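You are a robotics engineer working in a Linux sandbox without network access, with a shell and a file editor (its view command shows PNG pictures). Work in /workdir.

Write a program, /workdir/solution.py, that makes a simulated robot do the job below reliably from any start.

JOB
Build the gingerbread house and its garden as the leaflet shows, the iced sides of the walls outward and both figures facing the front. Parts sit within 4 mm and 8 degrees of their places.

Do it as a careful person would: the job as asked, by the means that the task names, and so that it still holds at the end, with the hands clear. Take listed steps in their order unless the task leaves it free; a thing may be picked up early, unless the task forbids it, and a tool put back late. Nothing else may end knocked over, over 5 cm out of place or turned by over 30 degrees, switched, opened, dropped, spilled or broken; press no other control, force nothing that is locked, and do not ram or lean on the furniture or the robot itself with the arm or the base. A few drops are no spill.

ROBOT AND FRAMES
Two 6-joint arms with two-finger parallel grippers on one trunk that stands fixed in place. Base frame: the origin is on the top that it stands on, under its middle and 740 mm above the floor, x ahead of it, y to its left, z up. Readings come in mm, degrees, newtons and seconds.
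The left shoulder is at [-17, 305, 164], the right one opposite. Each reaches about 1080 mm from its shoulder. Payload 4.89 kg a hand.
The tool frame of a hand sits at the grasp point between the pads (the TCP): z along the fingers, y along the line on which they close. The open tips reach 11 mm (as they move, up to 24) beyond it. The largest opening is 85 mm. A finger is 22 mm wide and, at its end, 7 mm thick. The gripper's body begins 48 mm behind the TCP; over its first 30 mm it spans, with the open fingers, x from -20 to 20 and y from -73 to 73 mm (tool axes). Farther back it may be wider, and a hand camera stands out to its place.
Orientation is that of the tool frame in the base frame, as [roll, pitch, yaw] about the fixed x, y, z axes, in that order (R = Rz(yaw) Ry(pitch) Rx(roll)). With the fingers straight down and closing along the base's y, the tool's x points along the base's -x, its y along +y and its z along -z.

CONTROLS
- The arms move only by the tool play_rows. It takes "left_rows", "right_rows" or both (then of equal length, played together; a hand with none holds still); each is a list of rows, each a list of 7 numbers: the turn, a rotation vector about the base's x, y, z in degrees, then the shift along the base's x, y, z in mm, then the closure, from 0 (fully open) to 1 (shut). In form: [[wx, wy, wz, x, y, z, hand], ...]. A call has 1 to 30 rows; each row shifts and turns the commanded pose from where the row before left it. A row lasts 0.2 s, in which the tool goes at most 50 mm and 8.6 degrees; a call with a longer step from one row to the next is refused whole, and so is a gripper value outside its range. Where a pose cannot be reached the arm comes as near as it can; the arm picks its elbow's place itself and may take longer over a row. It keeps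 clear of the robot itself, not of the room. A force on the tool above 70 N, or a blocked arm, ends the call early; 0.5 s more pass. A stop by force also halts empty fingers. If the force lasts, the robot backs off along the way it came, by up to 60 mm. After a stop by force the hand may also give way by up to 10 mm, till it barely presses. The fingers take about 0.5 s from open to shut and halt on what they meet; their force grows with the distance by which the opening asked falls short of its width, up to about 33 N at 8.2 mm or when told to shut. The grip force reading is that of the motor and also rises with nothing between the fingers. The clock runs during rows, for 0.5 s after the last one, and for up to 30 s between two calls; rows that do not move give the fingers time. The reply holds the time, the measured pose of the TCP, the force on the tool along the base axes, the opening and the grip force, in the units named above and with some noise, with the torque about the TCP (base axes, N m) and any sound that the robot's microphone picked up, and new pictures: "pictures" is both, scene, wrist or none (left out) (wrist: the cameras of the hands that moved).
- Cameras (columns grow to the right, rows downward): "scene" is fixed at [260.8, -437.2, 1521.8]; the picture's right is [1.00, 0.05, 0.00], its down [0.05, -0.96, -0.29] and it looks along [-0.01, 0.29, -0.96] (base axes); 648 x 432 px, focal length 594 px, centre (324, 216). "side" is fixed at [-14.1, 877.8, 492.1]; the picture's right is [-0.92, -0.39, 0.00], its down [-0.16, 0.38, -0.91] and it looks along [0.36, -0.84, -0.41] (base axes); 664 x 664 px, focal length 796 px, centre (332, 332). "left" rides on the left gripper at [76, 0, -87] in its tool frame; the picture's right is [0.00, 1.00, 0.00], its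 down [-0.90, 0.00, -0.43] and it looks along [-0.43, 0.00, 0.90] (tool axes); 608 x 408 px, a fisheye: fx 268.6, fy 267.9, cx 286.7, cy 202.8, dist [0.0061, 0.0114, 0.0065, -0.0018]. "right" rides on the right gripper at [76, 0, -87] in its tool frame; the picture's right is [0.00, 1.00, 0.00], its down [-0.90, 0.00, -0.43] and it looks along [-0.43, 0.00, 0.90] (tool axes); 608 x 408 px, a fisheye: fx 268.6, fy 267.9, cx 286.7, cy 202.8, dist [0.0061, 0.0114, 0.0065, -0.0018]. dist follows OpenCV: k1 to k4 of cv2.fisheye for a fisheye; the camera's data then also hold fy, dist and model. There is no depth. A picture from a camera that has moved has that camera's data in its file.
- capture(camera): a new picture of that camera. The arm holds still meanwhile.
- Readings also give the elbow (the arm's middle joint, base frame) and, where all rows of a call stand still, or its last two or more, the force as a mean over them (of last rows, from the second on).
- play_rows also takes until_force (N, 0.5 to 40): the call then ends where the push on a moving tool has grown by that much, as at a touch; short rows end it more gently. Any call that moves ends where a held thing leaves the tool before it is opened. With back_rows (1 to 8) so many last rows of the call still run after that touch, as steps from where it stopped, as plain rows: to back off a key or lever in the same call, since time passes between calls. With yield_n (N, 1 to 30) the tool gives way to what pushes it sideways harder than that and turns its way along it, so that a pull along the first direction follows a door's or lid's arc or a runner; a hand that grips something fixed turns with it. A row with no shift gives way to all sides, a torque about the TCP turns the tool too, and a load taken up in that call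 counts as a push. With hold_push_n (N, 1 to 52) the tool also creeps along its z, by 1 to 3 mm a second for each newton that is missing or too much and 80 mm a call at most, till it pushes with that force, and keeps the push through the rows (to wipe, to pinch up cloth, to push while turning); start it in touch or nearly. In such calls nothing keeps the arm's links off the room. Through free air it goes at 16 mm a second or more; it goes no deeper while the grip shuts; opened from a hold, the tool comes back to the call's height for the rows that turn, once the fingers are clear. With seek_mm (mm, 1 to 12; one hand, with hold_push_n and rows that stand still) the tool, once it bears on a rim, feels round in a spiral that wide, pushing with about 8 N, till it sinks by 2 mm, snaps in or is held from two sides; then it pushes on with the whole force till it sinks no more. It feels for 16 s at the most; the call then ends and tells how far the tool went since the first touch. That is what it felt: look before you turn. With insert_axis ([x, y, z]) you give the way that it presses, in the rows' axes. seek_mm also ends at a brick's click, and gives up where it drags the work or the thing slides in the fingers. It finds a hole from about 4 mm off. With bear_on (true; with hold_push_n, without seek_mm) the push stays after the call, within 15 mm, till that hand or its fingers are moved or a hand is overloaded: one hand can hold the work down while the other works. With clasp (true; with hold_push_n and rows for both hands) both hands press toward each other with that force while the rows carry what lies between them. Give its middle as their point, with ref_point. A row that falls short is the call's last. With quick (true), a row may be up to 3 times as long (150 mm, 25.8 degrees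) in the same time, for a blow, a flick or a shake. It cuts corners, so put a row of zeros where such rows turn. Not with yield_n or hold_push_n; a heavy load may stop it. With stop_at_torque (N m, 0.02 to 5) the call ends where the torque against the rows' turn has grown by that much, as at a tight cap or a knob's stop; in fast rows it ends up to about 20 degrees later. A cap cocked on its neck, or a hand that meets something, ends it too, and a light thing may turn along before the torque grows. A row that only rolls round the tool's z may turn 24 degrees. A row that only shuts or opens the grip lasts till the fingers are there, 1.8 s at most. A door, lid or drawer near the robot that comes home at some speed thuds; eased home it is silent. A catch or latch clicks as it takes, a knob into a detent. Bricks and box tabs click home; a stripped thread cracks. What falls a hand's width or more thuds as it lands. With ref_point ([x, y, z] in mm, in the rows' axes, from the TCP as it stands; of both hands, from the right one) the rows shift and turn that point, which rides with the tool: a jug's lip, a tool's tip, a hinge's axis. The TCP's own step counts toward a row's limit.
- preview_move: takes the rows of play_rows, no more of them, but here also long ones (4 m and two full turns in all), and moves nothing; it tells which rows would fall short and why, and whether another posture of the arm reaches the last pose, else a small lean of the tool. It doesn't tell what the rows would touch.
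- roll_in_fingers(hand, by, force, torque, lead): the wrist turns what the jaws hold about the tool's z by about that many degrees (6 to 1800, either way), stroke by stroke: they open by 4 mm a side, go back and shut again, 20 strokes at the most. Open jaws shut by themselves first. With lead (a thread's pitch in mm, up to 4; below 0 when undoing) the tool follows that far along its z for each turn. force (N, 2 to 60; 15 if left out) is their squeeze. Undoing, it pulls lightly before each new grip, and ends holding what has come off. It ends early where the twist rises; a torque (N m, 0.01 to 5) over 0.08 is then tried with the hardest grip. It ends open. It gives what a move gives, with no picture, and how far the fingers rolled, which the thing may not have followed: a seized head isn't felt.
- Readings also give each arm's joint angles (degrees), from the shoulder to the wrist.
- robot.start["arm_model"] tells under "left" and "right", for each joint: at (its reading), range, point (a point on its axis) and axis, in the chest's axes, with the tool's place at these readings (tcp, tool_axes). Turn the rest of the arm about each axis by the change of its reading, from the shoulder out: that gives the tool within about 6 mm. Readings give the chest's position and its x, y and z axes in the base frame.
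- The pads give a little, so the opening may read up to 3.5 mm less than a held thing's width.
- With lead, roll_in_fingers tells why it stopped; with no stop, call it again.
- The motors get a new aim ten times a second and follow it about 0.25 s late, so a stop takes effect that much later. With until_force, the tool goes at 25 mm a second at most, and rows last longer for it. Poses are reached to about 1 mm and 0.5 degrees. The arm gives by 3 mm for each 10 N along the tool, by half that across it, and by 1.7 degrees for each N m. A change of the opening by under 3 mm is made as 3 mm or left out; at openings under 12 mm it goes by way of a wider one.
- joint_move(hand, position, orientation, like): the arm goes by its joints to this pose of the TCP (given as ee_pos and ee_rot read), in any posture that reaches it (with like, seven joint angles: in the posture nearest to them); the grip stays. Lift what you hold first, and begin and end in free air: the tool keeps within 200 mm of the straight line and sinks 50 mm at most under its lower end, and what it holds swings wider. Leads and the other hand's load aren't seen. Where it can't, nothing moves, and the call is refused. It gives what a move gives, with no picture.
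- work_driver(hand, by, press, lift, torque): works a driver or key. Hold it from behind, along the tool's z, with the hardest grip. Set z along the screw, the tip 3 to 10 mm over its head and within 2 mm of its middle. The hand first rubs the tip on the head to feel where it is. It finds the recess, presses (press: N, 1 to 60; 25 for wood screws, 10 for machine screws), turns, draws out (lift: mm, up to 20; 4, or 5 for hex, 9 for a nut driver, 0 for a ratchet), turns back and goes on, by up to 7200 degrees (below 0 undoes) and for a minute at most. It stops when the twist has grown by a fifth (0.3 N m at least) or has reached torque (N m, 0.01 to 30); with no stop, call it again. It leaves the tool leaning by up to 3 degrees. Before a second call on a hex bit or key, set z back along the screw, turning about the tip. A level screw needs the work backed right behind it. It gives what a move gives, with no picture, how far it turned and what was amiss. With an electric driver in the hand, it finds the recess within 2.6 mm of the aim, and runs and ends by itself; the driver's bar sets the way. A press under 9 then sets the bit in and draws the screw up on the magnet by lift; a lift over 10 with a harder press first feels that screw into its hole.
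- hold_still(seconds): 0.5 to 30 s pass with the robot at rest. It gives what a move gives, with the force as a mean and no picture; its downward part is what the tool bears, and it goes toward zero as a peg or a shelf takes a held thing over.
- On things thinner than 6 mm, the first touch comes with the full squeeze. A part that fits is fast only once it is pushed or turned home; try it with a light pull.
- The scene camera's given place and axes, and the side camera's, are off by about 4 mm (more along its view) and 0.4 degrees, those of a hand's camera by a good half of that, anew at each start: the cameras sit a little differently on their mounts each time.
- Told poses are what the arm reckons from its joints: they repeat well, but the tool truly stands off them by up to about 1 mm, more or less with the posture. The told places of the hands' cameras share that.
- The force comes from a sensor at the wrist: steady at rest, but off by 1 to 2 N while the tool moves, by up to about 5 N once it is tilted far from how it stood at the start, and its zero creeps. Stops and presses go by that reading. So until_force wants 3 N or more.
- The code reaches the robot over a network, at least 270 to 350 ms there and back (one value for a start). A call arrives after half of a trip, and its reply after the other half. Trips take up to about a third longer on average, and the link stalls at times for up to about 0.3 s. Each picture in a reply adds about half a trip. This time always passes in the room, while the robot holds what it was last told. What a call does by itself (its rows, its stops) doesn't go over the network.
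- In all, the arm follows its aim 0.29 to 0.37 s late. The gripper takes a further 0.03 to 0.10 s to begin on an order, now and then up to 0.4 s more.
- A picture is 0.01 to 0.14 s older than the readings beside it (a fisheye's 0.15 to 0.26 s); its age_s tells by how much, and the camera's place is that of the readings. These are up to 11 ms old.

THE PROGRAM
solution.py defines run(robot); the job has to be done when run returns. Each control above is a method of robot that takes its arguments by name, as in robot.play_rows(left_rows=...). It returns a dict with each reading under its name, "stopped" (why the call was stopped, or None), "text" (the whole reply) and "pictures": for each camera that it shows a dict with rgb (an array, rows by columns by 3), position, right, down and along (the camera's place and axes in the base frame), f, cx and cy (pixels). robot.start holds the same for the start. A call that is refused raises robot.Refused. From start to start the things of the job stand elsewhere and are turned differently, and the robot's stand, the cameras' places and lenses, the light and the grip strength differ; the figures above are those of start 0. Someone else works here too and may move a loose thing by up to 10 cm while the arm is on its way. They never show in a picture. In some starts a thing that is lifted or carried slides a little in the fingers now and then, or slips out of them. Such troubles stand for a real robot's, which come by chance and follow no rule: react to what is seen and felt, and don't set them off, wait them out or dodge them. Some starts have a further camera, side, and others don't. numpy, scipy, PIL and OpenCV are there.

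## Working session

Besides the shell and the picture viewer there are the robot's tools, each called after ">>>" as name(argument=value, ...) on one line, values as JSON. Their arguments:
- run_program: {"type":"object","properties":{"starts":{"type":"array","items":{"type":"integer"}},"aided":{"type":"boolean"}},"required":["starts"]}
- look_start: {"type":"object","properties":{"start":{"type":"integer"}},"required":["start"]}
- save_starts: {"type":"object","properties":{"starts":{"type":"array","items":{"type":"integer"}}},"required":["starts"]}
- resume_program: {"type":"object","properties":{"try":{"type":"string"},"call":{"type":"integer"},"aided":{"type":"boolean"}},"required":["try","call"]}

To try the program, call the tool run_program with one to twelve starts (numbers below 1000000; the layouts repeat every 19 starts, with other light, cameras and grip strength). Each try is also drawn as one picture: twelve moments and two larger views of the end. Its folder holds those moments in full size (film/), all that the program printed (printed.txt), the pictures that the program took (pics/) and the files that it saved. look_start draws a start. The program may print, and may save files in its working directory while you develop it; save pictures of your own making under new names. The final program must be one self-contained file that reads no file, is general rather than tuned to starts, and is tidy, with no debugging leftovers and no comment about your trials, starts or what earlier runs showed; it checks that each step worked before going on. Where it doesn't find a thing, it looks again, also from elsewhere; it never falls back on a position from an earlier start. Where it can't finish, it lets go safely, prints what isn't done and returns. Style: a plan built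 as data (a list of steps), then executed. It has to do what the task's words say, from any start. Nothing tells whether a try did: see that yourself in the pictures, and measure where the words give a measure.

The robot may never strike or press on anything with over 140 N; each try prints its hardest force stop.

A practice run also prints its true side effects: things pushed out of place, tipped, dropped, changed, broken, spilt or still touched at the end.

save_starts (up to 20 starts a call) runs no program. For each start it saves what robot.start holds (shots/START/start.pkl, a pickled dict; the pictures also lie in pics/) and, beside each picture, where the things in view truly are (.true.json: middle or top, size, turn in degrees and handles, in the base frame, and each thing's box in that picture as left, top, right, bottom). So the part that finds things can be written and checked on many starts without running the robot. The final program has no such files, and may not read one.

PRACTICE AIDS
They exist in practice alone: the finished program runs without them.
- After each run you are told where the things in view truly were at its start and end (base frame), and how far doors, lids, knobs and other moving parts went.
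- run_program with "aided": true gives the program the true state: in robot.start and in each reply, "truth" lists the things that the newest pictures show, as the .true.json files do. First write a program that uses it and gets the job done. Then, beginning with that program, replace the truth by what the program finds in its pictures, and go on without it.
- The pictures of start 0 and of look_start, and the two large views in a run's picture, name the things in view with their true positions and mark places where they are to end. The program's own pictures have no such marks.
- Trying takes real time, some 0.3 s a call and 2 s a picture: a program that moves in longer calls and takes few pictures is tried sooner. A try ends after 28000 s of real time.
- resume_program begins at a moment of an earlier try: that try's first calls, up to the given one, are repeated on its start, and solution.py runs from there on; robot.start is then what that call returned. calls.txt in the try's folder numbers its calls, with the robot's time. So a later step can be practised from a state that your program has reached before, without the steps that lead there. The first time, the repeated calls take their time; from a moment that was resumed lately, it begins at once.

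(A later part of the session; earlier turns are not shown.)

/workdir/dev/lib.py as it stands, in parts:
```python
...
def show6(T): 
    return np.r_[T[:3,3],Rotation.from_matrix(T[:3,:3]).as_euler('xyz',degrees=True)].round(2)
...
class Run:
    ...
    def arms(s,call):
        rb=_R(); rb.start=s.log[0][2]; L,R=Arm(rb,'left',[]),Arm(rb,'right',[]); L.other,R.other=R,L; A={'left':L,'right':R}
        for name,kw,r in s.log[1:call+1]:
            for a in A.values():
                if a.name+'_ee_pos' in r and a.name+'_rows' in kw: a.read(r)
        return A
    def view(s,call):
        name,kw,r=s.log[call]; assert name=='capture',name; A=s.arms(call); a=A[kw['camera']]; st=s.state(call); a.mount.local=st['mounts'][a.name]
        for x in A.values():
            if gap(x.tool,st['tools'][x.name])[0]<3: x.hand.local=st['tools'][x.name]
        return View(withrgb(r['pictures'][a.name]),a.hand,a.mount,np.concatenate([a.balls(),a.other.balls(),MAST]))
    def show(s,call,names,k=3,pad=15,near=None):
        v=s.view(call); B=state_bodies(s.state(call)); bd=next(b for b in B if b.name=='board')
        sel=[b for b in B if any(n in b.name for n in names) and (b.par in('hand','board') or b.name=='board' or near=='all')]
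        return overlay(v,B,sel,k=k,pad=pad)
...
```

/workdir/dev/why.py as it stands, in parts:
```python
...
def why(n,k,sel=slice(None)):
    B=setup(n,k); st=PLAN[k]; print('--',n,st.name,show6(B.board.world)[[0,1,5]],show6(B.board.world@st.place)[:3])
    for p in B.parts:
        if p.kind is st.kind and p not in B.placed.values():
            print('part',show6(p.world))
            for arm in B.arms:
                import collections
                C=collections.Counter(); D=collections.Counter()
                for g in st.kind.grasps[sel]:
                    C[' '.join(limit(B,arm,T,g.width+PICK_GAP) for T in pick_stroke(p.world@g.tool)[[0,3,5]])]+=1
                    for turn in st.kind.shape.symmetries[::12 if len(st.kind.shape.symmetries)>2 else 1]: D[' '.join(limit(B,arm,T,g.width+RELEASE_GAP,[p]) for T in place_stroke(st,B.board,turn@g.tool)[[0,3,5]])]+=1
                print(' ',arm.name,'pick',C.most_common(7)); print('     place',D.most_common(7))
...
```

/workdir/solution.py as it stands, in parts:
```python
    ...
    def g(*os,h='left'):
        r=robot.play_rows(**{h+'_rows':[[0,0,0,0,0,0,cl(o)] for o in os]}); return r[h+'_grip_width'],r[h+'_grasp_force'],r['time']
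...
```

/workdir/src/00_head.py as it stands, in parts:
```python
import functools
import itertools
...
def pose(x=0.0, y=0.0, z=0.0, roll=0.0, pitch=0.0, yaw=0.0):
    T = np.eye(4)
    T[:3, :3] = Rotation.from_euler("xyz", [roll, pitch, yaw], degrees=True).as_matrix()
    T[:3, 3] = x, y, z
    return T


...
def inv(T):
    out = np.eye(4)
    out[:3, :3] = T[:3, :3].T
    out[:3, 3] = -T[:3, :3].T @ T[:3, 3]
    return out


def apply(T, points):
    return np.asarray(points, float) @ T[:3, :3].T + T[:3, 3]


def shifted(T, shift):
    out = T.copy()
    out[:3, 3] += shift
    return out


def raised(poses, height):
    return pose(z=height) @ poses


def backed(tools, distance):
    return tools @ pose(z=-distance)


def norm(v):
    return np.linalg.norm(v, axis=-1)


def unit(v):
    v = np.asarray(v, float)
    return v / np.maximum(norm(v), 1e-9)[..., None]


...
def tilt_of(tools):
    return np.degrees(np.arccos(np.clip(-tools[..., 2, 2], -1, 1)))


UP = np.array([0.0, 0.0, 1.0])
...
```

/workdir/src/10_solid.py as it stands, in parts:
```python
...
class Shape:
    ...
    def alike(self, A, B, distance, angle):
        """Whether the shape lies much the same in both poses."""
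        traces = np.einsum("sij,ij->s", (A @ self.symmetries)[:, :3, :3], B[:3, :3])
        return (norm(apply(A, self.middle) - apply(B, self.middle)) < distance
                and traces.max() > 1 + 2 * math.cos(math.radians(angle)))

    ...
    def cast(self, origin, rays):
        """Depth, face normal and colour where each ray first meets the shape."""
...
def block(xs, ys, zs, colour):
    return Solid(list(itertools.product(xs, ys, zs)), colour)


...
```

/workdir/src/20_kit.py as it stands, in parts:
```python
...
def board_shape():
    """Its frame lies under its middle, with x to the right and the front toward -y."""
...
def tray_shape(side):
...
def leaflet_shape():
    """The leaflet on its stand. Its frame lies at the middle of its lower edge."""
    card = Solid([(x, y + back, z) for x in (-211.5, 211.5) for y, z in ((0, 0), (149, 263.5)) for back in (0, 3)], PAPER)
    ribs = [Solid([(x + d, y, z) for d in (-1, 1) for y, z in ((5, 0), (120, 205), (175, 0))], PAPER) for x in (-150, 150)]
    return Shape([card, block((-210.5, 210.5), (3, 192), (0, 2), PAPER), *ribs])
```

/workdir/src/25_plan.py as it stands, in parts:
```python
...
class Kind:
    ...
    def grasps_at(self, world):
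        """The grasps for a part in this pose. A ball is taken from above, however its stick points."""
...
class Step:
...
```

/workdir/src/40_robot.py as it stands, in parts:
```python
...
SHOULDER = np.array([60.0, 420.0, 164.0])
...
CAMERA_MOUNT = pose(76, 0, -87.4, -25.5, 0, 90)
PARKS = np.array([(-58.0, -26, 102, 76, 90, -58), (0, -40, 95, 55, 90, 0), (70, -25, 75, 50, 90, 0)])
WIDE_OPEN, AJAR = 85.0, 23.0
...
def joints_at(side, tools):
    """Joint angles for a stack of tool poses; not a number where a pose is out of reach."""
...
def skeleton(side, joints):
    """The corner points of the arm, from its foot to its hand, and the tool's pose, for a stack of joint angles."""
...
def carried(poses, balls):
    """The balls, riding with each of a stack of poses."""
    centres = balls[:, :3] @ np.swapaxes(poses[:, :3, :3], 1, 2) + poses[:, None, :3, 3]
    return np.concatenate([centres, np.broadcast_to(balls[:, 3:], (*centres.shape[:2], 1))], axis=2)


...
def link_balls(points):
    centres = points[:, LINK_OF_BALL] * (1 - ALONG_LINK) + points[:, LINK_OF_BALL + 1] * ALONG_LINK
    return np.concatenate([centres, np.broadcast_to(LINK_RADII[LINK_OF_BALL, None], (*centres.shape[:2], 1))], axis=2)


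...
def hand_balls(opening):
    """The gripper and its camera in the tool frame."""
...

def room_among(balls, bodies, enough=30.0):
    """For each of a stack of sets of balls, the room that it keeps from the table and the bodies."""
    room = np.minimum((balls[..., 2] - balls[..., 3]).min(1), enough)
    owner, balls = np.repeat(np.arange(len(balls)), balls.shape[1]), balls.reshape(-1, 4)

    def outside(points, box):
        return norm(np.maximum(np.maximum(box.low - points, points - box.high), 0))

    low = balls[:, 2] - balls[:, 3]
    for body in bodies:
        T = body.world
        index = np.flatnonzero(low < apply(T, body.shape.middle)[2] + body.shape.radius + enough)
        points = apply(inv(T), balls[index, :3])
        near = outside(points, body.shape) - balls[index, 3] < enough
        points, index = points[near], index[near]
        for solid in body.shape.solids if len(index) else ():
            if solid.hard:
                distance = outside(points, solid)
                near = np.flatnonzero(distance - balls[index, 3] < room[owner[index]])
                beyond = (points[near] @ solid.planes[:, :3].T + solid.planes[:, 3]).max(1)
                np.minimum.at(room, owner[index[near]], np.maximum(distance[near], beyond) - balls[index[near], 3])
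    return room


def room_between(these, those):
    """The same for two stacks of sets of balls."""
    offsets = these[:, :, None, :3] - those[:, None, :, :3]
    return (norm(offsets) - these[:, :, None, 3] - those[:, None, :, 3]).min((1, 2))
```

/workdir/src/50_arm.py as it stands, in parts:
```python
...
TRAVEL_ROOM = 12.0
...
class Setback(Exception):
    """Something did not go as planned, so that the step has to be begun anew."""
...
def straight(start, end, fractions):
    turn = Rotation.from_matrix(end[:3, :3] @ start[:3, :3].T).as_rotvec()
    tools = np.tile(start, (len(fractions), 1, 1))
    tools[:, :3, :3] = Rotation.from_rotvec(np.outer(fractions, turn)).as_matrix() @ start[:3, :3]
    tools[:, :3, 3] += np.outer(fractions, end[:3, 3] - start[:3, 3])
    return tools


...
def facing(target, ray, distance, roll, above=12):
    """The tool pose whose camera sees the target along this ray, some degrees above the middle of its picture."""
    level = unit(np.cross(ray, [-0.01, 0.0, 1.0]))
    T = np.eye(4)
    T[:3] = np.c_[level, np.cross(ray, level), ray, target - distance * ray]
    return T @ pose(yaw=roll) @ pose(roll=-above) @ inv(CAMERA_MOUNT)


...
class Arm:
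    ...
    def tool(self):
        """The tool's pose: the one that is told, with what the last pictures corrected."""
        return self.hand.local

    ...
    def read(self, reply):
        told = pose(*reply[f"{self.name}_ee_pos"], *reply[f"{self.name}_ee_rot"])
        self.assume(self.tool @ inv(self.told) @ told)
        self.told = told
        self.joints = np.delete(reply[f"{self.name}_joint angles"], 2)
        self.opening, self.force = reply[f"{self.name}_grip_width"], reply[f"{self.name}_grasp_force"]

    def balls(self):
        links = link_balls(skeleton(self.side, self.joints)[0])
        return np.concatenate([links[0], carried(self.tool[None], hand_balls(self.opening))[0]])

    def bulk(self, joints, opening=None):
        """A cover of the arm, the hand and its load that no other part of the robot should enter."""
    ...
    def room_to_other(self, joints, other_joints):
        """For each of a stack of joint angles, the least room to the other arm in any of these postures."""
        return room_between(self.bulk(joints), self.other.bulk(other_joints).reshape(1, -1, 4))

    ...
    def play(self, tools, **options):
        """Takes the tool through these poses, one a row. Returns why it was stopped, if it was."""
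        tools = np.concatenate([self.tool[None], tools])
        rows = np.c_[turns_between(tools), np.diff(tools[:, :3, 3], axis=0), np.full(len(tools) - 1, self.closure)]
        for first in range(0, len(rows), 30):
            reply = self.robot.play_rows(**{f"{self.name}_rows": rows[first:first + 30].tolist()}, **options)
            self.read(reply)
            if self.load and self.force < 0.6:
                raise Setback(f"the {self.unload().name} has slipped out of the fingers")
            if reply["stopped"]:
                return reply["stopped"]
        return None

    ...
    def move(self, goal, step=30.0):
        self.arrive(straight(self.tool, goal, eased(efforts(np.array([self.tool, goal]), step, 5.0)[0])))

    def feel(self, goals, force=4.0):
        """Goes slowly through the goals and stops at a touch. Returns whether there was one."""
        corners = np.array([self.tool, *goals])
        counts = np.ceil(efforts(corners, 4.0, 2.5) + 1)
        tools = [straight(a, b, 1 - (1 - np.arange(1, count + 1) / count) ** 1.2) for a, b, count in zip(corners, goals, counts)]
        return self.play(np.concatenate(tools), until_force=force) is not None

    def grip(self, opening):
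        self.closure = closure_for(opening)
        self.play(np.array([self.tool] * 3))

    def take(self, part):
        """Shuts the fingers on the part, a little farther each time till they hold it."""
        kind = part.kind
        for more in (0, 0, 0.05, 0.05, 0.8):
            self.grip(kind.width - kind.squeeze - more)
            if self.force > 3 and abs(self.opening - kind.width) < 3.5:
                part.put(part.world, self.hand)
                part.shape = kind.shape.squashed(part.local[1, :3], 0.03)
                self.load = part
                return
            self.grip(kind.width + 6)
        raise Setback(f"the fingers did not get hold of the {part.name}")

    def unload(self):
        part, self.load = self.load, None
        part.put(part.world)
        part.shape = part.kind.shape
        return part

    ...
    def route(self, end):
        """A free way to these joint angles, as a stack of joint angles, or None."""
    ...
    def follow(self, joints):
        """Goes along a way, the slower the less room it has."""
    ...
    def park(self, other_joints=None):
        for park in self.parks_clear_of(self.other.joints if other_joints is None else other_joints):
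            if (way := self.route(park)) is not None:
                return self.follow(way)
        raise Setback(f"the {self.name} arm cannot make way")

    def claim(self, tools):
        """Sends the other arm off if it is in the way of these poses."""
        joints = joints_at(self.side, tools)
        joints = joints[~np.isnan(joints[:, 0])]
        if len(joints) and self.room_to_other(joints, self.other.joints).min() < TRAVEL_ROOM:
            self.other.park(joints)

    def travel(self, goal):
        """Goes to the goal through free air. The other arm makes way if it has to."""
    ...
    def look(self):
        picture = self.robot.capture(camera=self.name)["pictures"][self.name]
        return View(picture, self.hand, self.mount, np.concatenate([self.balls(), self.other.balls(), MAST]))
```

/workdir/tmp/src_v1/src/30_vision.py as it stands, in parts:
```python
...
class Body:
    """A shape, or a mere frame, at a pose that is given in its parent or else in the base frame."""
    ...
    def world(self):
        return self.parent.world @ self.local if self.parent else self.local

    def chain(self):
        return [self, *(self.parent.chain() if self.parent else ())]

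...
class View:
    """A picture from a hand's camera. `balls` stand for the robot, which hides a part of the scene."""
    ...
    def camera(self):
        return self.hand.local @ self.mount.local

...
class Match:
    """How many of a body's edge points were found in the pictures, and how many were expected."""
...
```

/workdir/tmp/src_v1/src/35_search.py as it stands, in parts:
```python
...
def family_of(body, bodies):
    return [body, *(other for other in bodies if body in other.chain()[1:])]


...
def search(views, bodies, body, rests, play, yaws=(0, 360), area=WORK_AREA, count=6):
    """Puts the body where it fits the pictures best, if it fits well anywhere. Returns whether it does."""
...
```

```bash
cd /workdir && python3 - <<'EOF'
import re
p='src/50_arm.py'; s=open(p).read()
s=s.replace('''                raise Setback(f"the {self.unload().name} has slipped out of the fingers")''','''                part = self.unload()
                self.obstacles.remove(part)
                raise Setback(f"the {part.name} has slipped out of the fingers")''')
s=s.replace('''                part.put(part.world, self.hand)
''','''                part.put(part.world, self.hand)
                part.local[1, 3] = 0
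''')
open(p,'w').write(s)
EOF
cat > src/60_scene.py <<'EOF'
# ----------------------------------------------------------------------------
# The scene: what stands where, and how it is found
# ----------------------------------------------------------------------------

HAND_SLOP = (0.35, 0.35, 0.35, 0.08, 0.08, 0.08)
MOUNT_PLAY = (3, 3, 3, 0.2, 0.2, 0.2)
LEVEL_PLAY = (10, 10, 0, 0, 0, 5)
NUDGE = (1.5, 1.5, 0.1, 0.03, 0.03, 0.6)
SURVEY_HEIGHT = 480.0
SURVEY_SPOTS = [(280, 430, 0), (280, -230, 0), (380, 0, 180), (380, 190, 180)]


def ray_from(azimuth, elevation):
    return -pose(pitch=-elevation, yaw=azimuth)[:3, 0]


SIGHT_RAYS = np.array([ray_from(a, e) for e in (22, 33, 45, 58, 72) for a in range(0, 360, 15)])
VANTAGES = np.array(list(itertools.product(range(len(SIGHT_RAYS)), (190, 225, 270, 320), range(0, 360, 45), (14, 24))))
VANTAGE_TOOLS = np.array([facing(np.zeros(3), SIGHT_RAYS[index], *rest) for index, *rest in VANTAGES])


def part_of(kind, local=None, parent=None):
    return Body(kind.name, kind.shape, local, parent, kind)


class Scene:
    def __init__(self, robot):
        self.bodies = []
        self.arms = left, right = Arm(robot, "left", self.bodies), Arm(robot, "right", self.bodies)
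        left.other, right.other = right, left
        self.random = np.random.default_rng(0)
        self.board = Body("board", board_shape())
        self.leaflet = Body("leaflet", leaflet_shape())
        self.trays = {side: Body("tray", tray_shape(side)) for side in (-1, 1)}
        self.parts = []
        for side, tray in self.trays.items():
            racked = {"gable": GABLE, "wall": WALL, "forked": FORKED, "pointed": POINTED, "fence": FENCE,
                      "figure": SNOWMAN if side > 0 else MAN}
            self.parts += [part_of(racked[name], pose(side * x, y, TRAY_TOP), tray) for name, (x, y, _) in RACKS.items()]
        self.parts += map(part_of, (ROOF, ROOF, STICK, ORANGE_LOLLIPOP, PURPLE_LOLLIPOP))

    def measure(self, views, play, also=(), reaches=(7, 4, 2.5, 1.5)):
        """Fits the bodies in `play`, and the hands with them; the bodies in `also` serve as landmarks."""
        hands = {frame: HAND_SLOP for frame in [*(view.hand for view in views), *(arm.hand for arm in self.arms)]}
        return fit(views, self.bodies, [*play, *also], {**hands, **play}, reaches)

    def overview(self, spread):
        """Pictures of the whole table from above, taken by the hands that are empty."""
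        views = []
        for x, y, roll in SURVEY_SPOTS:
            target = self.random.normal([x, y, 0], [spread, spread, 0])
            goal = facing(target, unit(self.random.normal(-UP, spread / 300)), SURVEY_HEIGHT - spread, roll)
            for arm in sorted(self.arms, key=lambda arm: arm.side * (100 - y)):
                displace = spread > 0 or not arm.other.load
                if not arm.load and arm.room(joints_at(arm.side, goal), WIDE_OPEN, alone=displace)[0] > 0:
                    arm.travel(goal)
                    arm.grip(WIDE_OPEN)
                    views.append(arm.look())
                    arm.grip(AJAR)
                    break
        return views

    def seek(self, views, body):
        """Searches the pictures for the body: first where such a thing is likeliest, then everywhere."""
        area, facing_robot = WORK_AREA.copy(), (-132, -47)
        if body.kind:
            rests = [raised(rest, level) for rest in body.kind.rests for level in (0, TRAY_TOP + 1)]
            return search(views, self.bodies, body, rests, np.multiply(body.kind.play, 1.5))
        if body is self.leaflet:
            area[0, 0] = 300
        elif body is not self.board:
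            area[int(body is self.trays[1]), 1] = self.board.world[1, 3]
        likeliest = [] if body is self.board else [(facing_robot, area)]
        return any(search(views, self.bodies, body, [pose()], LEVEL_PLAY, *where)
                   for where in [*likeliest, ((0, 360), WORK_AREA)])

    def survey(self, views):
        """Brings all that isn't in a hand up to date from these pictures. Returns what they don't show."""
        lost = []
        held = [arm.load for arm in self.arms]
        for body in [self.board, *self.trays.values(), self.leaflet, *self.parts]:
            if body in held or body.chain()[-1] in lost:
                continue
            if body in self.bodies:
                before = body.local
                play = np.multiply(body.kind.play, 0.5) if body.kind else np.multiply(NUDGE, 3)
                missing = fit(views, self.bodies, [body], {body: play})[body].missing
                if missing or body.kind:
                    body.local = before
                if not missing:
                    continue
            newcomers = [other for other in family_of(body, self.parts) if other not in self.bodies]
            self.bodies += newcomers
            if not self.seek(views, body):
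                lost.append(body)
                self.bodies[:] = [other for other in self.bodies if other not in newcomers]
                if body is self.board:
                    break
            elif body is self.board:
                mounts = {arm.mount: MOUNT_PLAY for arm in self.arms if arm.mount.local is CAMERA_MOUNT}
                fit(views, self.bodies, [body], {body: np.multiply(NUDGE, 2), **mounts})
        return lost

    def take_stock(self):
        """Looks the table over, from new places as long as something is not found. Returns the last pictures."""
        unknown = Body("unknown", Shape([block((100, 800), (-700, 700), (0, 275), ROOM)]), pose())
        for spread in (0, 30, 50):
            self.bodies += [] if self.leaflet in self.bodies else [unknown]
            try:
                views = self.overview(spread)
            finally:
                self.bodies[:] = [body for body in self.bodies if body is not unknown]
            lost = self.survey(views) if views else [self.board]
            if not lost:
                break
        for body in lost:
            if not body.kind:
                raise Setback(f"the {body.name} is not to be found")
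        return views

    def calibrate(self, views):
        """Finds how the cameras sit on the hands, from close pictures of the board."""
        corners = apply(self.board.world, list(itertools.product((-110, 0, 110), (-80, 0, 80), [RAIL_TOP + 2])))
        for arm in self.arms:
            arm.other.park(joints_at(arm.side, facing(corners.mean(0), -UP, 250, 0)))
            close = []
            for _ in range(3):
                close += self.watch(arm, corners, close)
            views = views + close
        for _ in range(2):
            things = {body: np.multiply(NUDGE, 2) for body in (self.board, *self.trays.values())}
            hands = {view.hand: HAND_SLOP for view in views}
            fit(views, self.bodies, things, {**things, **hands, **{arm.mount: MOUNT_PLAY for arm in self.arms}})

    def sight(self, points, views, blockers, subject):
        """How much each of the sight rays tells of the points, besides what the given pictures show."""
        middle = points.mean(0)
        toward = unit(middle - 230 * SIGHT_RAYS[:, None] - points).reshape(-1, 3)
        origins = np.tile(points, (len(SIGHT_RAYS), 1)) + 5 * toward
        along = toward @ blockers[:, :3].T - (toward * origins).sum(1)[:, None]
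        beside = (blockers[:, :3] ** 2).sum(1) - 2 * origins @ blockers[:, :3].T + (origins ** 2).sum(1)[:, None] - along ** 2
        clear = ~((along > 0) & (along < 200) & (beside < blockers[:, 3] ** 2)).any(1)
        for body in self.bodies:
            if body is not subject:
                clear &= body.shape.cast(apply(inv(body.world), origins), toward @ body.world[:3, :3])[0] > 230
        taken = [unit(middle - view.camera[:3, 3]) for view in views]
        worth = []
        for ray, seen in zip(SIGHT_RAYS, clear.reshape(len(SIGHT_RAYS), -1)):
            offsets = np.cross(points - middle, ray) * seen[:, None]
            spread = np.linalg.svd(offsets, compute_uv=False) @ [1, 2, 0] * math.sqrt(seen.mean())
            worth.append(spread * min([0.8, *(norm(np.cross(ray, other)) for other in taken)]))
        return np.array(worth) / (max(worth) + 1e-9)

    def watch(self, arm, points, views=(), busy=()):
        """Looks at the points from a new side, clear of the poses that the other hand will be `busy` in.

        Returns a list with the picture, or an empty one if there is no place to look from."""
        tools = VANTAGE_TOOLS.copy()
        tools[:, :3, 3] += points.mean(0)
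        joints = joints_at(arm.side, tools)
        index, distance, _, _ = VANTAGES.T
        score = self.sight(points, views, arm.other.balls(), arm.other.load)[index] * (185 / distance) ** 0.7
        score *= (1 - np.abs(joints - arm.joints).max(1) / 1200) * np.interp(joints[:, 0], [50, 90], [1, 0.5])
        order = np.argsort(-score)[:np.count_nonzero(score > 0)]
        others = np.vstack([arm.other.joints, *(joints_at(arm.other.side, tool) for tool in busy)])
        others = others[~np.isnan(others[:, 0])]

        def free():
            for batch in np.array_split(order, len(order) // 80 + 1):
                batch = batch[arm.room_to_other(joints[batch], others) > TRAVEL_ROOM]
                yield from batch[arm.room(joints[batch]) > TRAVEL_ROOM + 6][:2]

        for choice in itertools.islice(free(), 6):
            if (way := arm.route(joints[choice])) is not None:
                arm.follow(way)
                return [arm.look()]
        return []


EOF
cat > src/70_work.py <<'EOF'
# ----------------------------------------------------------------------------
# The work: choosing a grasp, picking a part up and setting it down
# ----------------------------------------------------------------------------

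FAR, NEAR = 90.0, 36.0
LIFT, HOVER, RETREAT = 35.0, 22.0, 45.0
PICK_GAP, RELEASE_GAP = 16.0, 9.0
LEAST_ROOM = 0.8
TRIES = 6


def pick_stroke(tools):
    """The poses that a pick passes through, as a stack of stacks."""
    return np.array([tools, *(backed(tools, d) for d in (12, NEAR, FAR)), raised(tools, 15), raised(tools, LIFT)])


def place_stroke(way, holds):
    """The same for setting down along a way. `holds` are tool poses in the part's frame."""
    tools = [point @ holds for point in way]
    midway = straight(way[-2], way[-1], [0.5])[0] @ holds
    return np.array([*tools[::-1], midway, raised(tools[0], HOVER), *(backed(tools[-1], d) for d in (15, RETREAT))])


class Builder(Scene):
    def holder_of(self, step):
        """The part that sits in the step's place, if one does."""
        return next((part for part in self.bodies if part.kind is step.kind and part.parent is self.board
                     and part.shape.alike(part.local, step.place, 3.5, 7)), None)

    def pending(self):
        return [step for step in PLAN if not self.holder_of(step)]

    def stroke_cost(self, arm, stroke, opening, ignore=()):
        """How much each of the strokes is disliked for its tilt and for want of room; infinite where it won't do."""
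        joints = joints_at(arm.side, stroke).reshape(len(stroke), -1, 6)
        room = np.where(np.abs(joints - joints[0]).max((0, 2)) < 60, np.inf, -np.inf)
        beside = np.full((len(PARKS), len(room)), np.inf)
        for stage in joints:
            hopeful = np.flatnonzero(room > LEAST_ROOM)
            for batch in np.array_split(hopeful, len(hopeful) // 200 + 1) if len(hopeful) else ():
                room[batch] = np.minimum(room[batch], arm.room(stage[batch], opening, ignore, alone=True))
                beside[:, batch] = np.minimum(beside[:, batch], [arm.room_to_other(stage[batch], park) for park in PARKS])
        room = np.minimum(room, beside.max(0) - 4)
        cost = (tilt_of(stroke[0]) / 45) ** 2 + 3 / np.clip(room, LEAST_ROOM, 8)
        return np.where(room > LEAST_ROOM, cost + norm(stroke[0, :, :2, 3] - SHOULDER[:2] * [1, arm.side]) / 600, np.inf)

    def best_turn(self, arm, step, part, hold):
        """The cost and the best of the like ways to turn the part at its place, with the tool at `hold` in its frame."""
        turns = step.kind.shape.symmetries[::len(step.kind.shape.symmetries) // 24 or 1]
        stroke = place_stroke(self.board.world @ step.way, turns @ hold)
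        costs = self.stroke_cost(arm, stroke, step.kind.width + RELEASE_GAP, [part])
        return costs.min(), turns[costs.argmin()]

    def best_pick(self, step, parts, shuffle=0.0):
        """The arm, the part and the tool pose that suit the step best, or None."""
        place, picks = self.board.world @ step.place, []
        for part, arm in itertools.product(parts, self.arms):
            grasps = part.kind.grasps_at(part.world)
            holds = np.array([grasp.tool for grasp in grasps])
            costs = self.stroke_cost(arm, pick_stroke(part.world @ holds), part.kind.width + PICK_GAP)
            costs += [grasp.cost + self.random.uniform(0, shuffle) for grasp in grasps]
            costs += norm(part.world[:3, 3] - place[:3, 3]) / 200
            picks += [(cost + (tilt / 45) ** 2, cost, arm, part, hold)
                      for cost, tilt, hold in zip(costs, tilt_of(place @ holds), holds) if cost < np.inf and tilt < 80]
        options = ((cost + self.best_turn(arm, step, part, hold)[0], arm, part, part.world @ hold)
                   for _, cost, arm, part, hold in sorted(picks, key=lambda pick: pick[0])[:150])
        options = list(itertools.islice((option for option in options if option[0] < np.inf), 20))
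        return min(options, key=lambda option: option[0])[1:] if options else None

    def stopovers(self, part):
        """Steps that put the part down in a free place, the nearer ones first."""
        if part.kind.width == THICKNESS:
            places = [tray.world @ pose(side * x, y, TRAY_TOP, yaw=yaw) for side, tray in self.trays.items()
                      for x, y, _ in RACKS.values() for yaw in (0, 180)]
            others, needed = [other for other in self.bodies if other.kind and other is not part], 6
        else:
            spots = self.random.uniform([250, -480, 0], [560, 620, 360], (300, 3))
            places = [pose(x, y, yaw=yaw) @ part.kind.rests[0] for x, y, yaw in spots]
            others, needed = [other for other in self.bodies if other is not part], 25
        room = room_among(carried(np.array(places), part.kind.shape.balls), others, table=False)
        places = sorted(itertools.compress(places, room > needed), key=lambda T: norm(T[:3, 3] - part.world[:3, 3]))
        return [Step(f"{part.name} aside", part.kind, place, (raised(place, 16), raised(place, -0.5)))
                for place in inv(self.board.world) @ np.reshape(places, (-1, 4, 4))]

    def choose(self, step, shuffle):
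        """The step to take, and how to pick for it: this one, or else one that lays the part more handily."""
        built = [self.holder_of(other) for other in PLAN]
        parts = [part for part in self.bodies if part.kind is step.kind and part not in built]
        if pick := self.best_pick(step, parts, shuffle):
            return step, pick
        for part in parts:
            before = part.local, part.parent
            for stopover in self.stopovers(part)[:16]:
                part.local, part.parent = stopover.place, self.board
                onward = self.best_pick(step, [part])
                part.local, part.parent = before
                if onward and (pick := self.best_pick(stopover, [part], shuffle)):
                    return stopover, pick
        raise Setback(f"there is no way to bring a {step.kind.name} to its place")

    def pick(self, arm, part, goal):
        arm.claim(pick_stroke(goal))
        arm.travel(backed(goal, FAR))
        arm.grip(part.kind.width + PICK_GAP)
        ground = {body: NUDGE for body in (self.board, *self.trays.values())
                  if norm(body.world[:2, 3] - part.world[:2, 3]) < 220}
        views = []
        for _ in range(2):
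            views.append(arm.look())
            before, local = part.world, part.local
            if not self.measure(views, {**ground, part: part.kind.play})[part].good:
                part.local = local
                raise Setback(f"the {part.name} is not where it was")
            goal = shifted(goal, (part.world - before)[:3, 3]) if part.kind.round else part.world @ inv(before) @ goal
            if arm.room(joints_at(arm.side, goal), alone=True)[0] < -1:
                raise Setback(f"there is no room to grasp the {part.name}")
            arm.move(backed(goal, NEAR))
        if arm.feel([goal]):
            raise Setback(f"the fingers met something on their way to the {part.name}")
        arm.take(part)
        arm.move(raised(arm.tool, LIFT), step=12)

    def check_load(self, arm, views, doubt):
        """Measures how the held part sits in the fingers and over the board; in `doubt`, it may have slid far."""
        part, held = arm.load, arm.load.local
        down = unit(arm.tool[2, :3] * [-1, 0, -1])

        def tried(depth, turn):
            part.local = pose(*depth * down, pitch=turn) @ held
            match = fit(views, self.bodies, [part], {part: part.kind.slide}, (9, 6, 4, 2.5, 1.5))[part]
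            return match.found - 0.3 * match.expected - 0.1 * (depth + abs(turn)), part.local

        if doubt:
            part.local = max(itertools.starmap(tried, itertools.product((0, 7, 14), (0, -8, 8))), key=lambda r: r[0])[1]
        play = {self.board: NUDGE, part: np.multiply(part.kind.slide, 0.4)}
        matches = self.measure(views, play, self.neighbours(part), (9, 6, 4, 2.5, 1.5))
        if matches[self.board].missing:
            raise Setback("the board is not where it was")
        if matches[part].missing and not doubt:
            part.local = held
            self.check_load(arm, views, True)
        elif matches[part].missing:
            raise Setback(f"the {part.name} does not sit in the fingers as it did")

    def neighbours(self, part):
        return [other for other in family_of(self.board, self.bodies)[1:]
                if other is not part and norm(other.world[:3, 3] - part.world[:3, 3]) < 130]

    def set_down(self, arm, step):
        part = arm.load
        cost, turn = self.best_turn(arm, step, part, inv(part.local))
        if cost == np.inf:
            raise Setback(f"the {part.name} is held so that it cannot be set down there")

        def tool_for(point):
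            return self.board.world @ point @ turn @ inv(part.local)

        stroke = place_stroke(self.board.world @ step.way, turn @ inv(part.local))
        arm.claim(stroke)
        arm.travel(raised(tool_for(step.way[0]), HOVER))
        outline = part.shape.balls[::len(part.shape.balls) // 25 + 1, :3]
        points = np.concatenate([apply(self.board.world @ point, outline) for point in step.way[-2:]])
        views = [arm.look()]
        for _ in range(2 if part.kind.round else 1):
            views += self.watch(arm.other, points, views, stroke)
        eyes = [arm, arm.other][:len(views)]
        self.check_load(arm, views, True)

        for last, point in zip((raised(step.way[0], HOVER), *step.way), step.way):
            for _ in range(3):
                touched = arm.feel([tool_for(last), tool_for(point)])
                self.check_load(arm, [eye.look() for eye in eyes], touched)
                if part.shape.alike(part.world, self.board.world @ point, 2.2, 3):
                    break
                arm.feel([tool_for(last) @ inv(tool_for(point)) @ arm.tool] if touched else [tool_for(last)], force=8)
            else:
                raise Setback(f"the {part.name} does not go into its place")

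        arm.unload().put(self.board.world @ step.place @ turn, self.board)
        arm.grip(part.kind.width + RELEASE_GAP)
        arm.move(backed(arm.tool, RETREAT), step=12)
        play = {self.board: NUDGE, part: part.kind.play}
        if self.measure([eye.look() for eye in eyes], play, self.neighbours(part))[part].missing:
            self.bodies.remove(part)
            raise Setback(f"the {part.name} did not stay in its place")

    def lay_aside(self, arm):
        part = arm.load
        for stopover in self.stopovers(part)[:40]:
            if self.best_turn(arm, stopover, part, inv(part.local))[0] < np.inf:
                return self.set_down(arm, stopover)
        raise Setback(f"there is no place to put the {part.name} down")

    def carry_out(self, step, tries):
        for arm in self.arms:
            if arm.load and arm.load.kind is step.kind and tries % 3 != 2:
                if self.best_turn(arm, step, arm.load, inv(arm.load.local))[0] < np.inf:
                    return self.set_down(arm, step)
            if arm.load:
                self.lay_aside(arm)
        step, (arm, part, goal) = self.choose(step, shuffle=0.5 * tries)
        self.pick(arm, part, goal)
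        self.set_down(arm, step)

    def withdraw(self):
        """Takes the hands out from among the things."""
        for arm in self.arms:
            if arm.room(arm.joints)[0] < TRAVEL_ROOM and arm.tool[2, 3] < 200:
                arm.feel([raised(arm.tool, RETREAT) if arm.load else backed(arm.tool, RETREAT)], force=8)

    def build(self):
        tries, upset = collections.Counter(), False
        while pending := self.pending():
            step = pending[0]
            if tries[step] == TRIES:
                return
            try:
                if upset:
                    self.withdraw()
                    self.take_stock()
                    upset = False
                else:
                    self.carry_out(step, tries[step])
                    tries[step] += 1
            except Setback as setback:
                print(f"{step.name}: {setback}")
                tries[step] += 1
                upset = True

    def leave(self):
        self.withdraw()
        for arm in self.arms:
            if arm.load:
                self.lay_aside(arm)
        for arm in self.arms:
            arm.park()


def run(robot):
    builder = Builder(robot)
    try:
        for arm in builder.arms:
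            arm.move(raised(arm.tool, max(380 - arm.tool[2, 3], 0)))
        builder.calibrate(builder.take_stock())
        builder.build()
        builder.leave()
    except (Setback, robot.Refused) as trouble:
        print(f"Stopped: {trouble}")
    pending = builder.pending()
    print("Not done: " + ", ".join(step.name for step in pending) if pending else "The house and its garden are built.")
EOF
python3 - <<'EOF'
p='/workdir/src/00_head.py'; s=open(p).read()
s=s.replace('import functools','import collections\nimport functools'); open(p,'w').write(s)
p='/workdir/src/40_robot.py'; s=open(p).read()
s=s.replace('def room_among(balls, bodies, enough=30.0):','def room_among(balls, bodies, table=True, enough=30.0):')
s=s.replace('    room = np.minimum((balls[..., 2] - balls[..., 3]).min(1), enough)','    room = np.minimum((balls[..., 2] - balls[..., 3]).min(1), enough) if table else np.full(len(balls), enough)')
open(p,'w').write(s)
EOF
cat > dev/fake.py <<'EOF'
# planning-only test: true world = stored survey, vision stubbed
exec(open('/workdir/dev/lib.py').read())
def heading(T): return np.degrees(np.arctan2(T[1,0],T[0,0]))
class Fake:
    class Refused(Exception): pass
    def __init__(s,n):
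        s.start=pickle.load(open(f'/workdir/shots/{n}/start.pkl','rb')); s.r=dict(s.start); s.T={h:pose(*s.r[h+'_ee_pos'],*s.r[h+'_ee_rot']) for h in('left','right')}; s.rows=0; s.B=None; s.carry=0; s.high=0
    def play_rows(s,**kw):
        for h,sd in (('left',1),('right',-1)):
            for row in kw.get(h+'_rows',[]):
                assert norm(row[:3])<8.6 and norm(row[3:6])<50,row
                s.T[h][:3,:3]=Rotation.from_rotvec(row[:3],degrees=True).as_matrix()@s.T[h][:3,:3]; s.T[h][:3,3]+=row[3:6]; s.rows+=1
                s.r[h+'_grip_width']=float(np.interp(row[6],[0,.5,.7,.9,1],[85.2,42.4,25.1,8.9,0])); s.r[h+'_grasp_force']=5.0
                if s.B and s.B.arms[sd<0].load: s.carry+=norm(row[3:6]); s.high=max(s.high,s.T[h][2,3])
            s.r[h+'_ee_pos']=s.T[h][:3,3].copy(); s.r[h+'_ee_rot']=Rotation.from_matrix(s.T[h][:3,:3]).as_euler('xyz',degrees=True); s.r[h+'_joint angles']=np.insert(joints_at(sd,s.T[h])[0],2,0)
        s.rows+=4
        return {**s.r,'stopped':None}
    def capture(s,camera): return s.start
def fit(views,bodies,shown,play,*a,**k): return {b:Match(90,100) for b in shown}
View.depth_of=lambda s,b:None
def fake_survey(self,views):
    if self.board in self.bodies: return []
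    S=pickle.load(open(f'/workdir/tmp/surv{N}.pkl','rb')); g=lambda n:[T for m,T in S if m==n]
    self.board.local,=g('board'); self.leaflet.local,=g('leaflet'); self.trays[1].local,self.trays[-1].local=g('tray')
    for p,T in zip(self.parts[-5:],g('roof')+g('stick')+g('lolli')):
        p.local=T
        if p.kind is ROOF: p.local=pose(*T[:2,3],8,yaw=heading(T))
        if p.kind is STICK: p.local=pose(*T[:2,3],13.7,yaw=heading(T))
        if p.kind.round and T[2,2]<0.7:
            on=any((np.abs(apply(inv(t.world),T[:3,3])[:2])<110).all() for t in self.trays.values()); p.local=T.copy(); p.local[2,3]=18.5 if on else 10.5
    self.bodies+=[self.board,self.leaflet,*self.trays.values(),*self.parts]; return []
Scene.survey=fake_survey
_pick=Builder.pick; _set=Builder.set_down; _watch=Scene.watch
def pick(self,arm,part,goal):
    F.B=self; F.carry=F.high=0; OUT.append(f'{part.name[:4]}:{arm.name[0].upper()}{tilt_of(goal):.0f}'); _pick(self,arm,part,goal)
def set_down(self,arm,step):
    _set(self,arm,step); OUT[-1]+=f'>{tilt_of(arm.tool):.0f}'+('*' if step not in PLAN else '')+(f'[{F.carry:.0f},{F.high:.0f}]' if VERB or F.carry>700 or F.high>260 else '')
def watch(self,arm,points,*a,**k):
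    v=_watch(self,arm,points,*a,**k)
    if not v: OUT.append('(NOVIEW)')
    elif VERB: d=v[0].camera[:3,3]-points.mean(0); OUT.append(f'(d{norm(d):.0f} e{np.degrees(np.arcsin(d[2]/norm(d))):.0f})')
    return v
Builder.pick=pick; Builder.set_down=set_down; Scene.watch=watch
if __name__=='__main__':
  VERB='-v' in sys.argv
  for N in [int(a) for a in sys.argv[1:] if a!='-v']:
    F=Fake(N); OUT=[]; t=time.time()
    run(F)
    print(N,f'sim {F.rows*.2:.0f}s cpu {time.time()-t:.0f}',*OUT,flush=True)
EOF
export OMP_NUM_THREADS=1; (timeout 550 python3 dev/fake.py 0 -v > tmp/o1.txt 2>&1 &  timeout 550 python3 dev/fake.py 2 -v > tmp/o2.txt 2>&1; wait); cat tmp/o1.txt tmp/o2.txt
```

```text
Stopped: there is no free way for the right arm
Not done: back gable, front gable, left wall, right wall, left roof panel, right roof panel, candy stick, left forked tree half, right forked tree half, left pointed tree half, right pointed tree half, gingerbread man, snowman, orange lollipop, purple lollipop, left fence, right fence
0 sim 9s cpu 3
Stopped: there is no free way for the right arm
Not done: back gable, front gable, left wall, right wall, left roof panel, right roof panel, candy stick, left forked tree half, right forked tree half, left pointed tree half, right pointed tree half, gingerbread man, snowman, orange lollipop, purple lollipop, left fence, right fence
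2 sim 4s cpu 4
```

```bash
cd /workdir && export OMP_NUM_THREADS=1; cat > dev/d1.py <<'EOF'
__name__='x'; exec(open('/workdir/dev/fake.py').read())
N=int(sys.argv[1]); F=Fake(N); OUT=[]; VERB=True
_r=Arm.route
def route(self,end):
    t=time.time(); w=_r(self,end); print(self.name,self.joints.round(),end.round(),self.room([self.joints,end]).round(1),None if w is None else len(w),f'{time.time()-t:.1f}s', 'other',self.room_to_other(end,self.other.joints).round()); return w
Arm.route=route
run(F)
EOF
timeout 100 python3 dev/d1.py 0 | head -30
```

```text
right [-50. -17.  99.  83.  90. -50.] [  9. -17.  98.  67.  88.   9.] [-56.    6.4] None 1.3s other [95.]
left [34. 13. 70. 83. 90. 34.] [ 70. -25.  75.  50.  90.   0.] [30. 30.] 68 0.0s other [284.]
right [-50. -17.  99.  83.  90. -50.] [  9. -17.  98.  67.  88.   9.] [-56.    6.4] None 1.3s other [343.]
left [ 70. -25.  75.  50.  90.  -0.] [  0. -40.  95.  55.  90.   0.] [ 30. -16.] None 0.0s other [380.]
left [ 70. -25.  75.  50.  90.  -0.] [-58. -26. 102.  76.  90. -58.] [ 30. -56.] None 0.0s other [262.]
Stopped: there is no free way for the right arm
Not done: back gable, front gable, left wall, right wall, left roof panel, right roof panel, candy stick, left forked tree half, right forked tree half, left pointed tree half, right pointed tree half, gingerbread man, snowman, orange lollipop, purple lollipop, left fence, right fence
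```

```bash
cd /workdir && export OMP_NUM_THREADS=1; sed -i 's/block((100, 800), (-700, 700), (0, 275), ROOM)/block((260, 800), (-700, 700), (0, 275), ROOM)/' src/60_scene.py; (timeout 550 python3 dev/fake.py 0 -v > tmp/o1.txt 2>&1 &  timeout 550 python3 dev/fake.py 2 -v > tmp/o2.txt 2>&1; wait); cat tmp/o1.txt tmp/o2.txt
```

```text
orange lollipop: there is no way to bring a orange lollipop to its place
orange lollipop: there is no way to bring a orange lollipop to its place
orange lollipop: there is no way to bring a orange lollipop to its place
orange lollipop: there is no way to bring a orange lollipop to its place
orange lollipop: there is no way to bring a orange lollipop to its place
orange lollipop: there is no way to bring a orange lollipop to its place
Not done: orange lollipop, purple lollipop, left fence, right fence
0 sim 820s cpu 187 (d190 e72) (d190 e45) (d190 e58) (d190 e72) (d190 e58) (d190 e33) gabl:L0 (d190 e22)>0[320,202] gabl:R0 (d190 e33)>0[329,157] wall:L0 (d225 e33)>0[455,239] wall:R0 (d225 e58)>0[559,246] roof:R0 (d190 e45)>40[495,200] roof:R0 (d190 e33)>40[506,256] cand:R0 (d190 e45)>0[480,225] fork:L0 (d190 e45)>0[564,222] fork:R0 (d190 e22)>0[471,147] poin:L0 (d225 e22)>0[561,196] poin:R0 (d190 e22)>0[568,195] ging:L12 (d190 e22)>12[730,237] snow:R12 (d270 e22)>12[420,151]
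left fence: the left arm cannot make way
right fence: there is no way to bring a fence to its place
right fence: there is no way to bring a fence to its place
right fence: there is no way to bring a fence to its place
right fence: there is no way to bring a fence to its place
right fence: there is no way to bring a fence to its place
right fence: there is no way to bring a fence to its place
Not done: right fence
2 sim 997s cpu 92 (d190 e72) (d190 e58) (d190 e45) (d190 e72) (d190 e45) (d190 e45) gabl:L0 (d225 e22)>0[404,206] gabl:R0 (d190 e33)>0[424,206] wall:L0 (d225 e22)>0[390,197] wall:R0 (d270 e33)>0[396,197] roof:R0 (d190 e58)>40[496,215] roof:R0 (d190 e72)>40[559,260] cand:R0 (d190 e22)>0[431,223] fork:L0 (d190 e45)>0[267,114] fork:R0 (d190 e45)>0[275,118] poin:L0 (d225 e45)>0[378,187] poin:R0 (d225 e45)>0[386,187] ging:L12 (d225 e22)>12[574,233] snow:R12 (d270 e22)>12[552,226] oran:L10 (d190 e33) (d190 e33)>11[429,169] purp:L30 (d270 e45) (d270 e58)>59[559,198] fenc:R0 fenc:L0 (d190 e33)>0[665,211]
```

```bash
cd /workdir && export OMP_NUM_THREADS=1; cat > dev/why.py <<'EOF'
__name__='x'; exec(open('/workdir/dev/fake.py').read())
def setup(n,upto):
    global N; N=n; B=Builder(Fake(n)); B.survey([])
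    for st in PLAN[:upto]:
        p=min((p for p in B.parts if p.kind is st.kind and p.parent is not B.board),key=lambda p:norm(p.world[:3,3]-(B.board.world@st.place)[:3,3])); p.local,p.parent=st.place,B.board
    return B
def limit(B,arm,T,opening,ignore=()):
    q=joints_at(arm.side,T)
    if np.isnan(q).any(): return 'IK'
    r=arm.room(q,opening,ignore,alone=True)[0]
    pk=max(arm.room_to_other(q,p)[0] for p in PARKS)-4
    if pk<min(r,8): return f'park{pk:.0f}'
    if r>8: return 'ok'
    points,tools=skeleton(arm.side,q); links=link_balls(points); balls=np.concatenate([links[:,LINK_OF_BALL>1],carried(tools,hand_balls(opening))],1)
    c={b.name[:5]:room_among(balls,[b])[0] for b in B.bodies if b not in ignore}; t=room_among(balls,[])[0]; k=min(c,key=c.get)
    return f'{"table" if t<=r+1e-6 else k if c[k]<=r+1e-6 else "mast" if room_between(arm.bulk(q,opening),arm.fixtures[None])[0]<=r+1e-6 else "self"}{r:.0f}'
def why(n,k,sel=slice(None)):
    B=setup(n,k); st=PLAN[k]; print('--',n,st.name,show6(B.board.world)[[0,1,5]],show6(B.board.world@st.place)[:3])
    for p in B.parts:
        if p.kind is st.kind and p.parent is not B.board:
            print('part',show6(p.world))
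            for arm in B.arms:
                C=collections.Counter(); D=collections.Counter()
                G=st.kind.grasps_at(p.world); H=np.array([g.tool for g in G]); c=B.stroke_cost(arm,pick_stroke(p.world@H),st.kind.width+PICK_GAP); ok=np.flatnonzero(c<np.inf)
                print(' ',arm.name,'feasible picks',len(ok),'tilts at place',np.sort(tilt_of(B.board.world@st.place@H[ok])).round()[:12], 'pick tilts',np.unique(tilt_of(p.world@H[ok]).round()))
                for g in G[sel]:
                    C[' '.join(limit(B,arm,T,st.kind.width+PICK_GAP) for T in pick_stroke(p.world@g.tool)[[0,3,5]])]+=1
                    for turn in st.kind.shape.symmetries[::12 if len(st.kind.shape.symmetries)>2 else 1]: D[' '.join(limit(B,arm,T,st.kind.width+RELEASE_GAP,[p]) for T in place_stroke(B.board.world@st.way,turn@g.tool)[[0,-3,-1]])]+=1
                print('     pick',C.most_common(6)); print('     place',D.most_common(6))
if len(sys.argv)>2:
    a=list(map(int,sys.argv[1:]))
    for n,k in zip(a[::2],a[1::2]): why(n,k,slice(None,None,7 if k in(13,14) else 1))
EOF
timeout 300 python3 dev/why.py 0 13 2 15
```

```text
-- 0 orange lollipop [269.34  63.43  -5.08] [158.75  39.12  59.5 ]
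part [267.36 432.85  10.5   84.95   0.69 162.23]
  left feasible picks 0 tilts at place [] pick tilts []
     pick [('IK IK IK', 14), ('self-4 ok ok', 5), ('IK ok ok', 4), ('IK ok IK', 3), ('IK mast-11 ok', 2), ('IK self-15 self-32', 1)]
     place [('IK IK IK', 111), ('ok ok ok', 19), ('table-103 table-61 table-122', 4), ('table-123 table-81 table-146', 4), ('table-135 table-92 table-160', 4), ('table-116 table-73 table-137', 4)]
  right feasible picks 0 tilts at place [] pick tilts []
     pick [('IK IK IK', 31), ('self-2 ok ok', 8), ('self-4 ok ok', 7), ('self-3 ok ok', 3), ('self-4 park-8 park5', 1), ('park-13 park-18 park-7', 1)]
     place [('IK IK IK', 93), ('ok ok ok', 15), ('table-172 table-130 table-203', 4), ('table-179 table-137 table-211', 4), ('table-165 table-122 table-195', 4), ('table-145 table-103 table-172', 4)]
-- 2 left fence [255.32  98.57 -89.95] [165.23 194.49  12.  ]
part [203.28 447.52   8.     0.    -0.   -93.  ]
  left feasible picks 0 tilts at place [] pick tilts []
     pick [('IK IK IK', 12), ('IK mast-57 IK', 4), ('self-16 ok self-15', 2), ('IK self-30 IK', 2), ('IK self-12 IK', 2), ('IK self-13 IK', 2)]
     place [('IK IK IK', 24), ('ok ok ok', 8), ('ginge-14 self-1 roof -1', 4), ('self1 ok candy7', 4), ('IK self-49 self-73', 4), ('board4 ok ok', 4)]
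  right feasible picks 0 tilts at place [] pick tilts []
     pick [('IK IK IK', 22), ('mast-15 park-15 park-20', 2), ('mast-19 park-22 park-24', 2), ('mast-20 park-20 park-24', 2), ('mast-20 park-9 park-22', 2), ('self-30 park5 mast-19', 2)]
     place [('ok ok ok', 12), ('IK IK IK', 8), ('board4 ok ok', 8), ('board5 ok ok', 8), ('board8 ok ok', 8), ('ginge-14 self-1 roof -1', 4)]
part [ 197.54 -252.64    8.      0.      0.    -89.92]
  left feasible picks 24 tilts at place [ 0.  0.  0.  0. 12. 12. 12. 12. 12. 12. 12. 12.] pick tilts [ 0. 12. 24. 36.]
     pick [('fence8 ok ok', 12), ('tray5 ok ok', 6), ('tray6 ok ok', 4), ('park-13 IK IK', 4), ('IK IK IK', 4), ('roof -50 self-18 roof -52', 2)]
     place [('IK IK IK', 24), ('ok ok ok', 8), ('ginge-14 self-1 roof -1', 4), ('self1 ok candy7', 4), ('IK self-49 self-73', 4), ('board4 ok ok', 4)]
  right feasible picks 22 tilts at place [ 0.  0.  0.  0. 12. 12. 12. 12. 24. 24. 24. 24.] pick tilts [ 0. 12. 24. 36. 48. 60.]
     pick [('fence8 ok ok', 6), ('tray5 ok ok', 4), ('IK IK IK', 4), ('tray4 ok ok', 3), ('tray8 ok ok', 3), ('tray6 ok ok', 2)]
     place [('ok ok ok', 12), ('IK IK IK', 8), ('board4 ok ok', 8), ('board5 ok ok', 8), ('board8 ok ok', 8), ('ginge-14 self-1 roof -1', 4)]
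```

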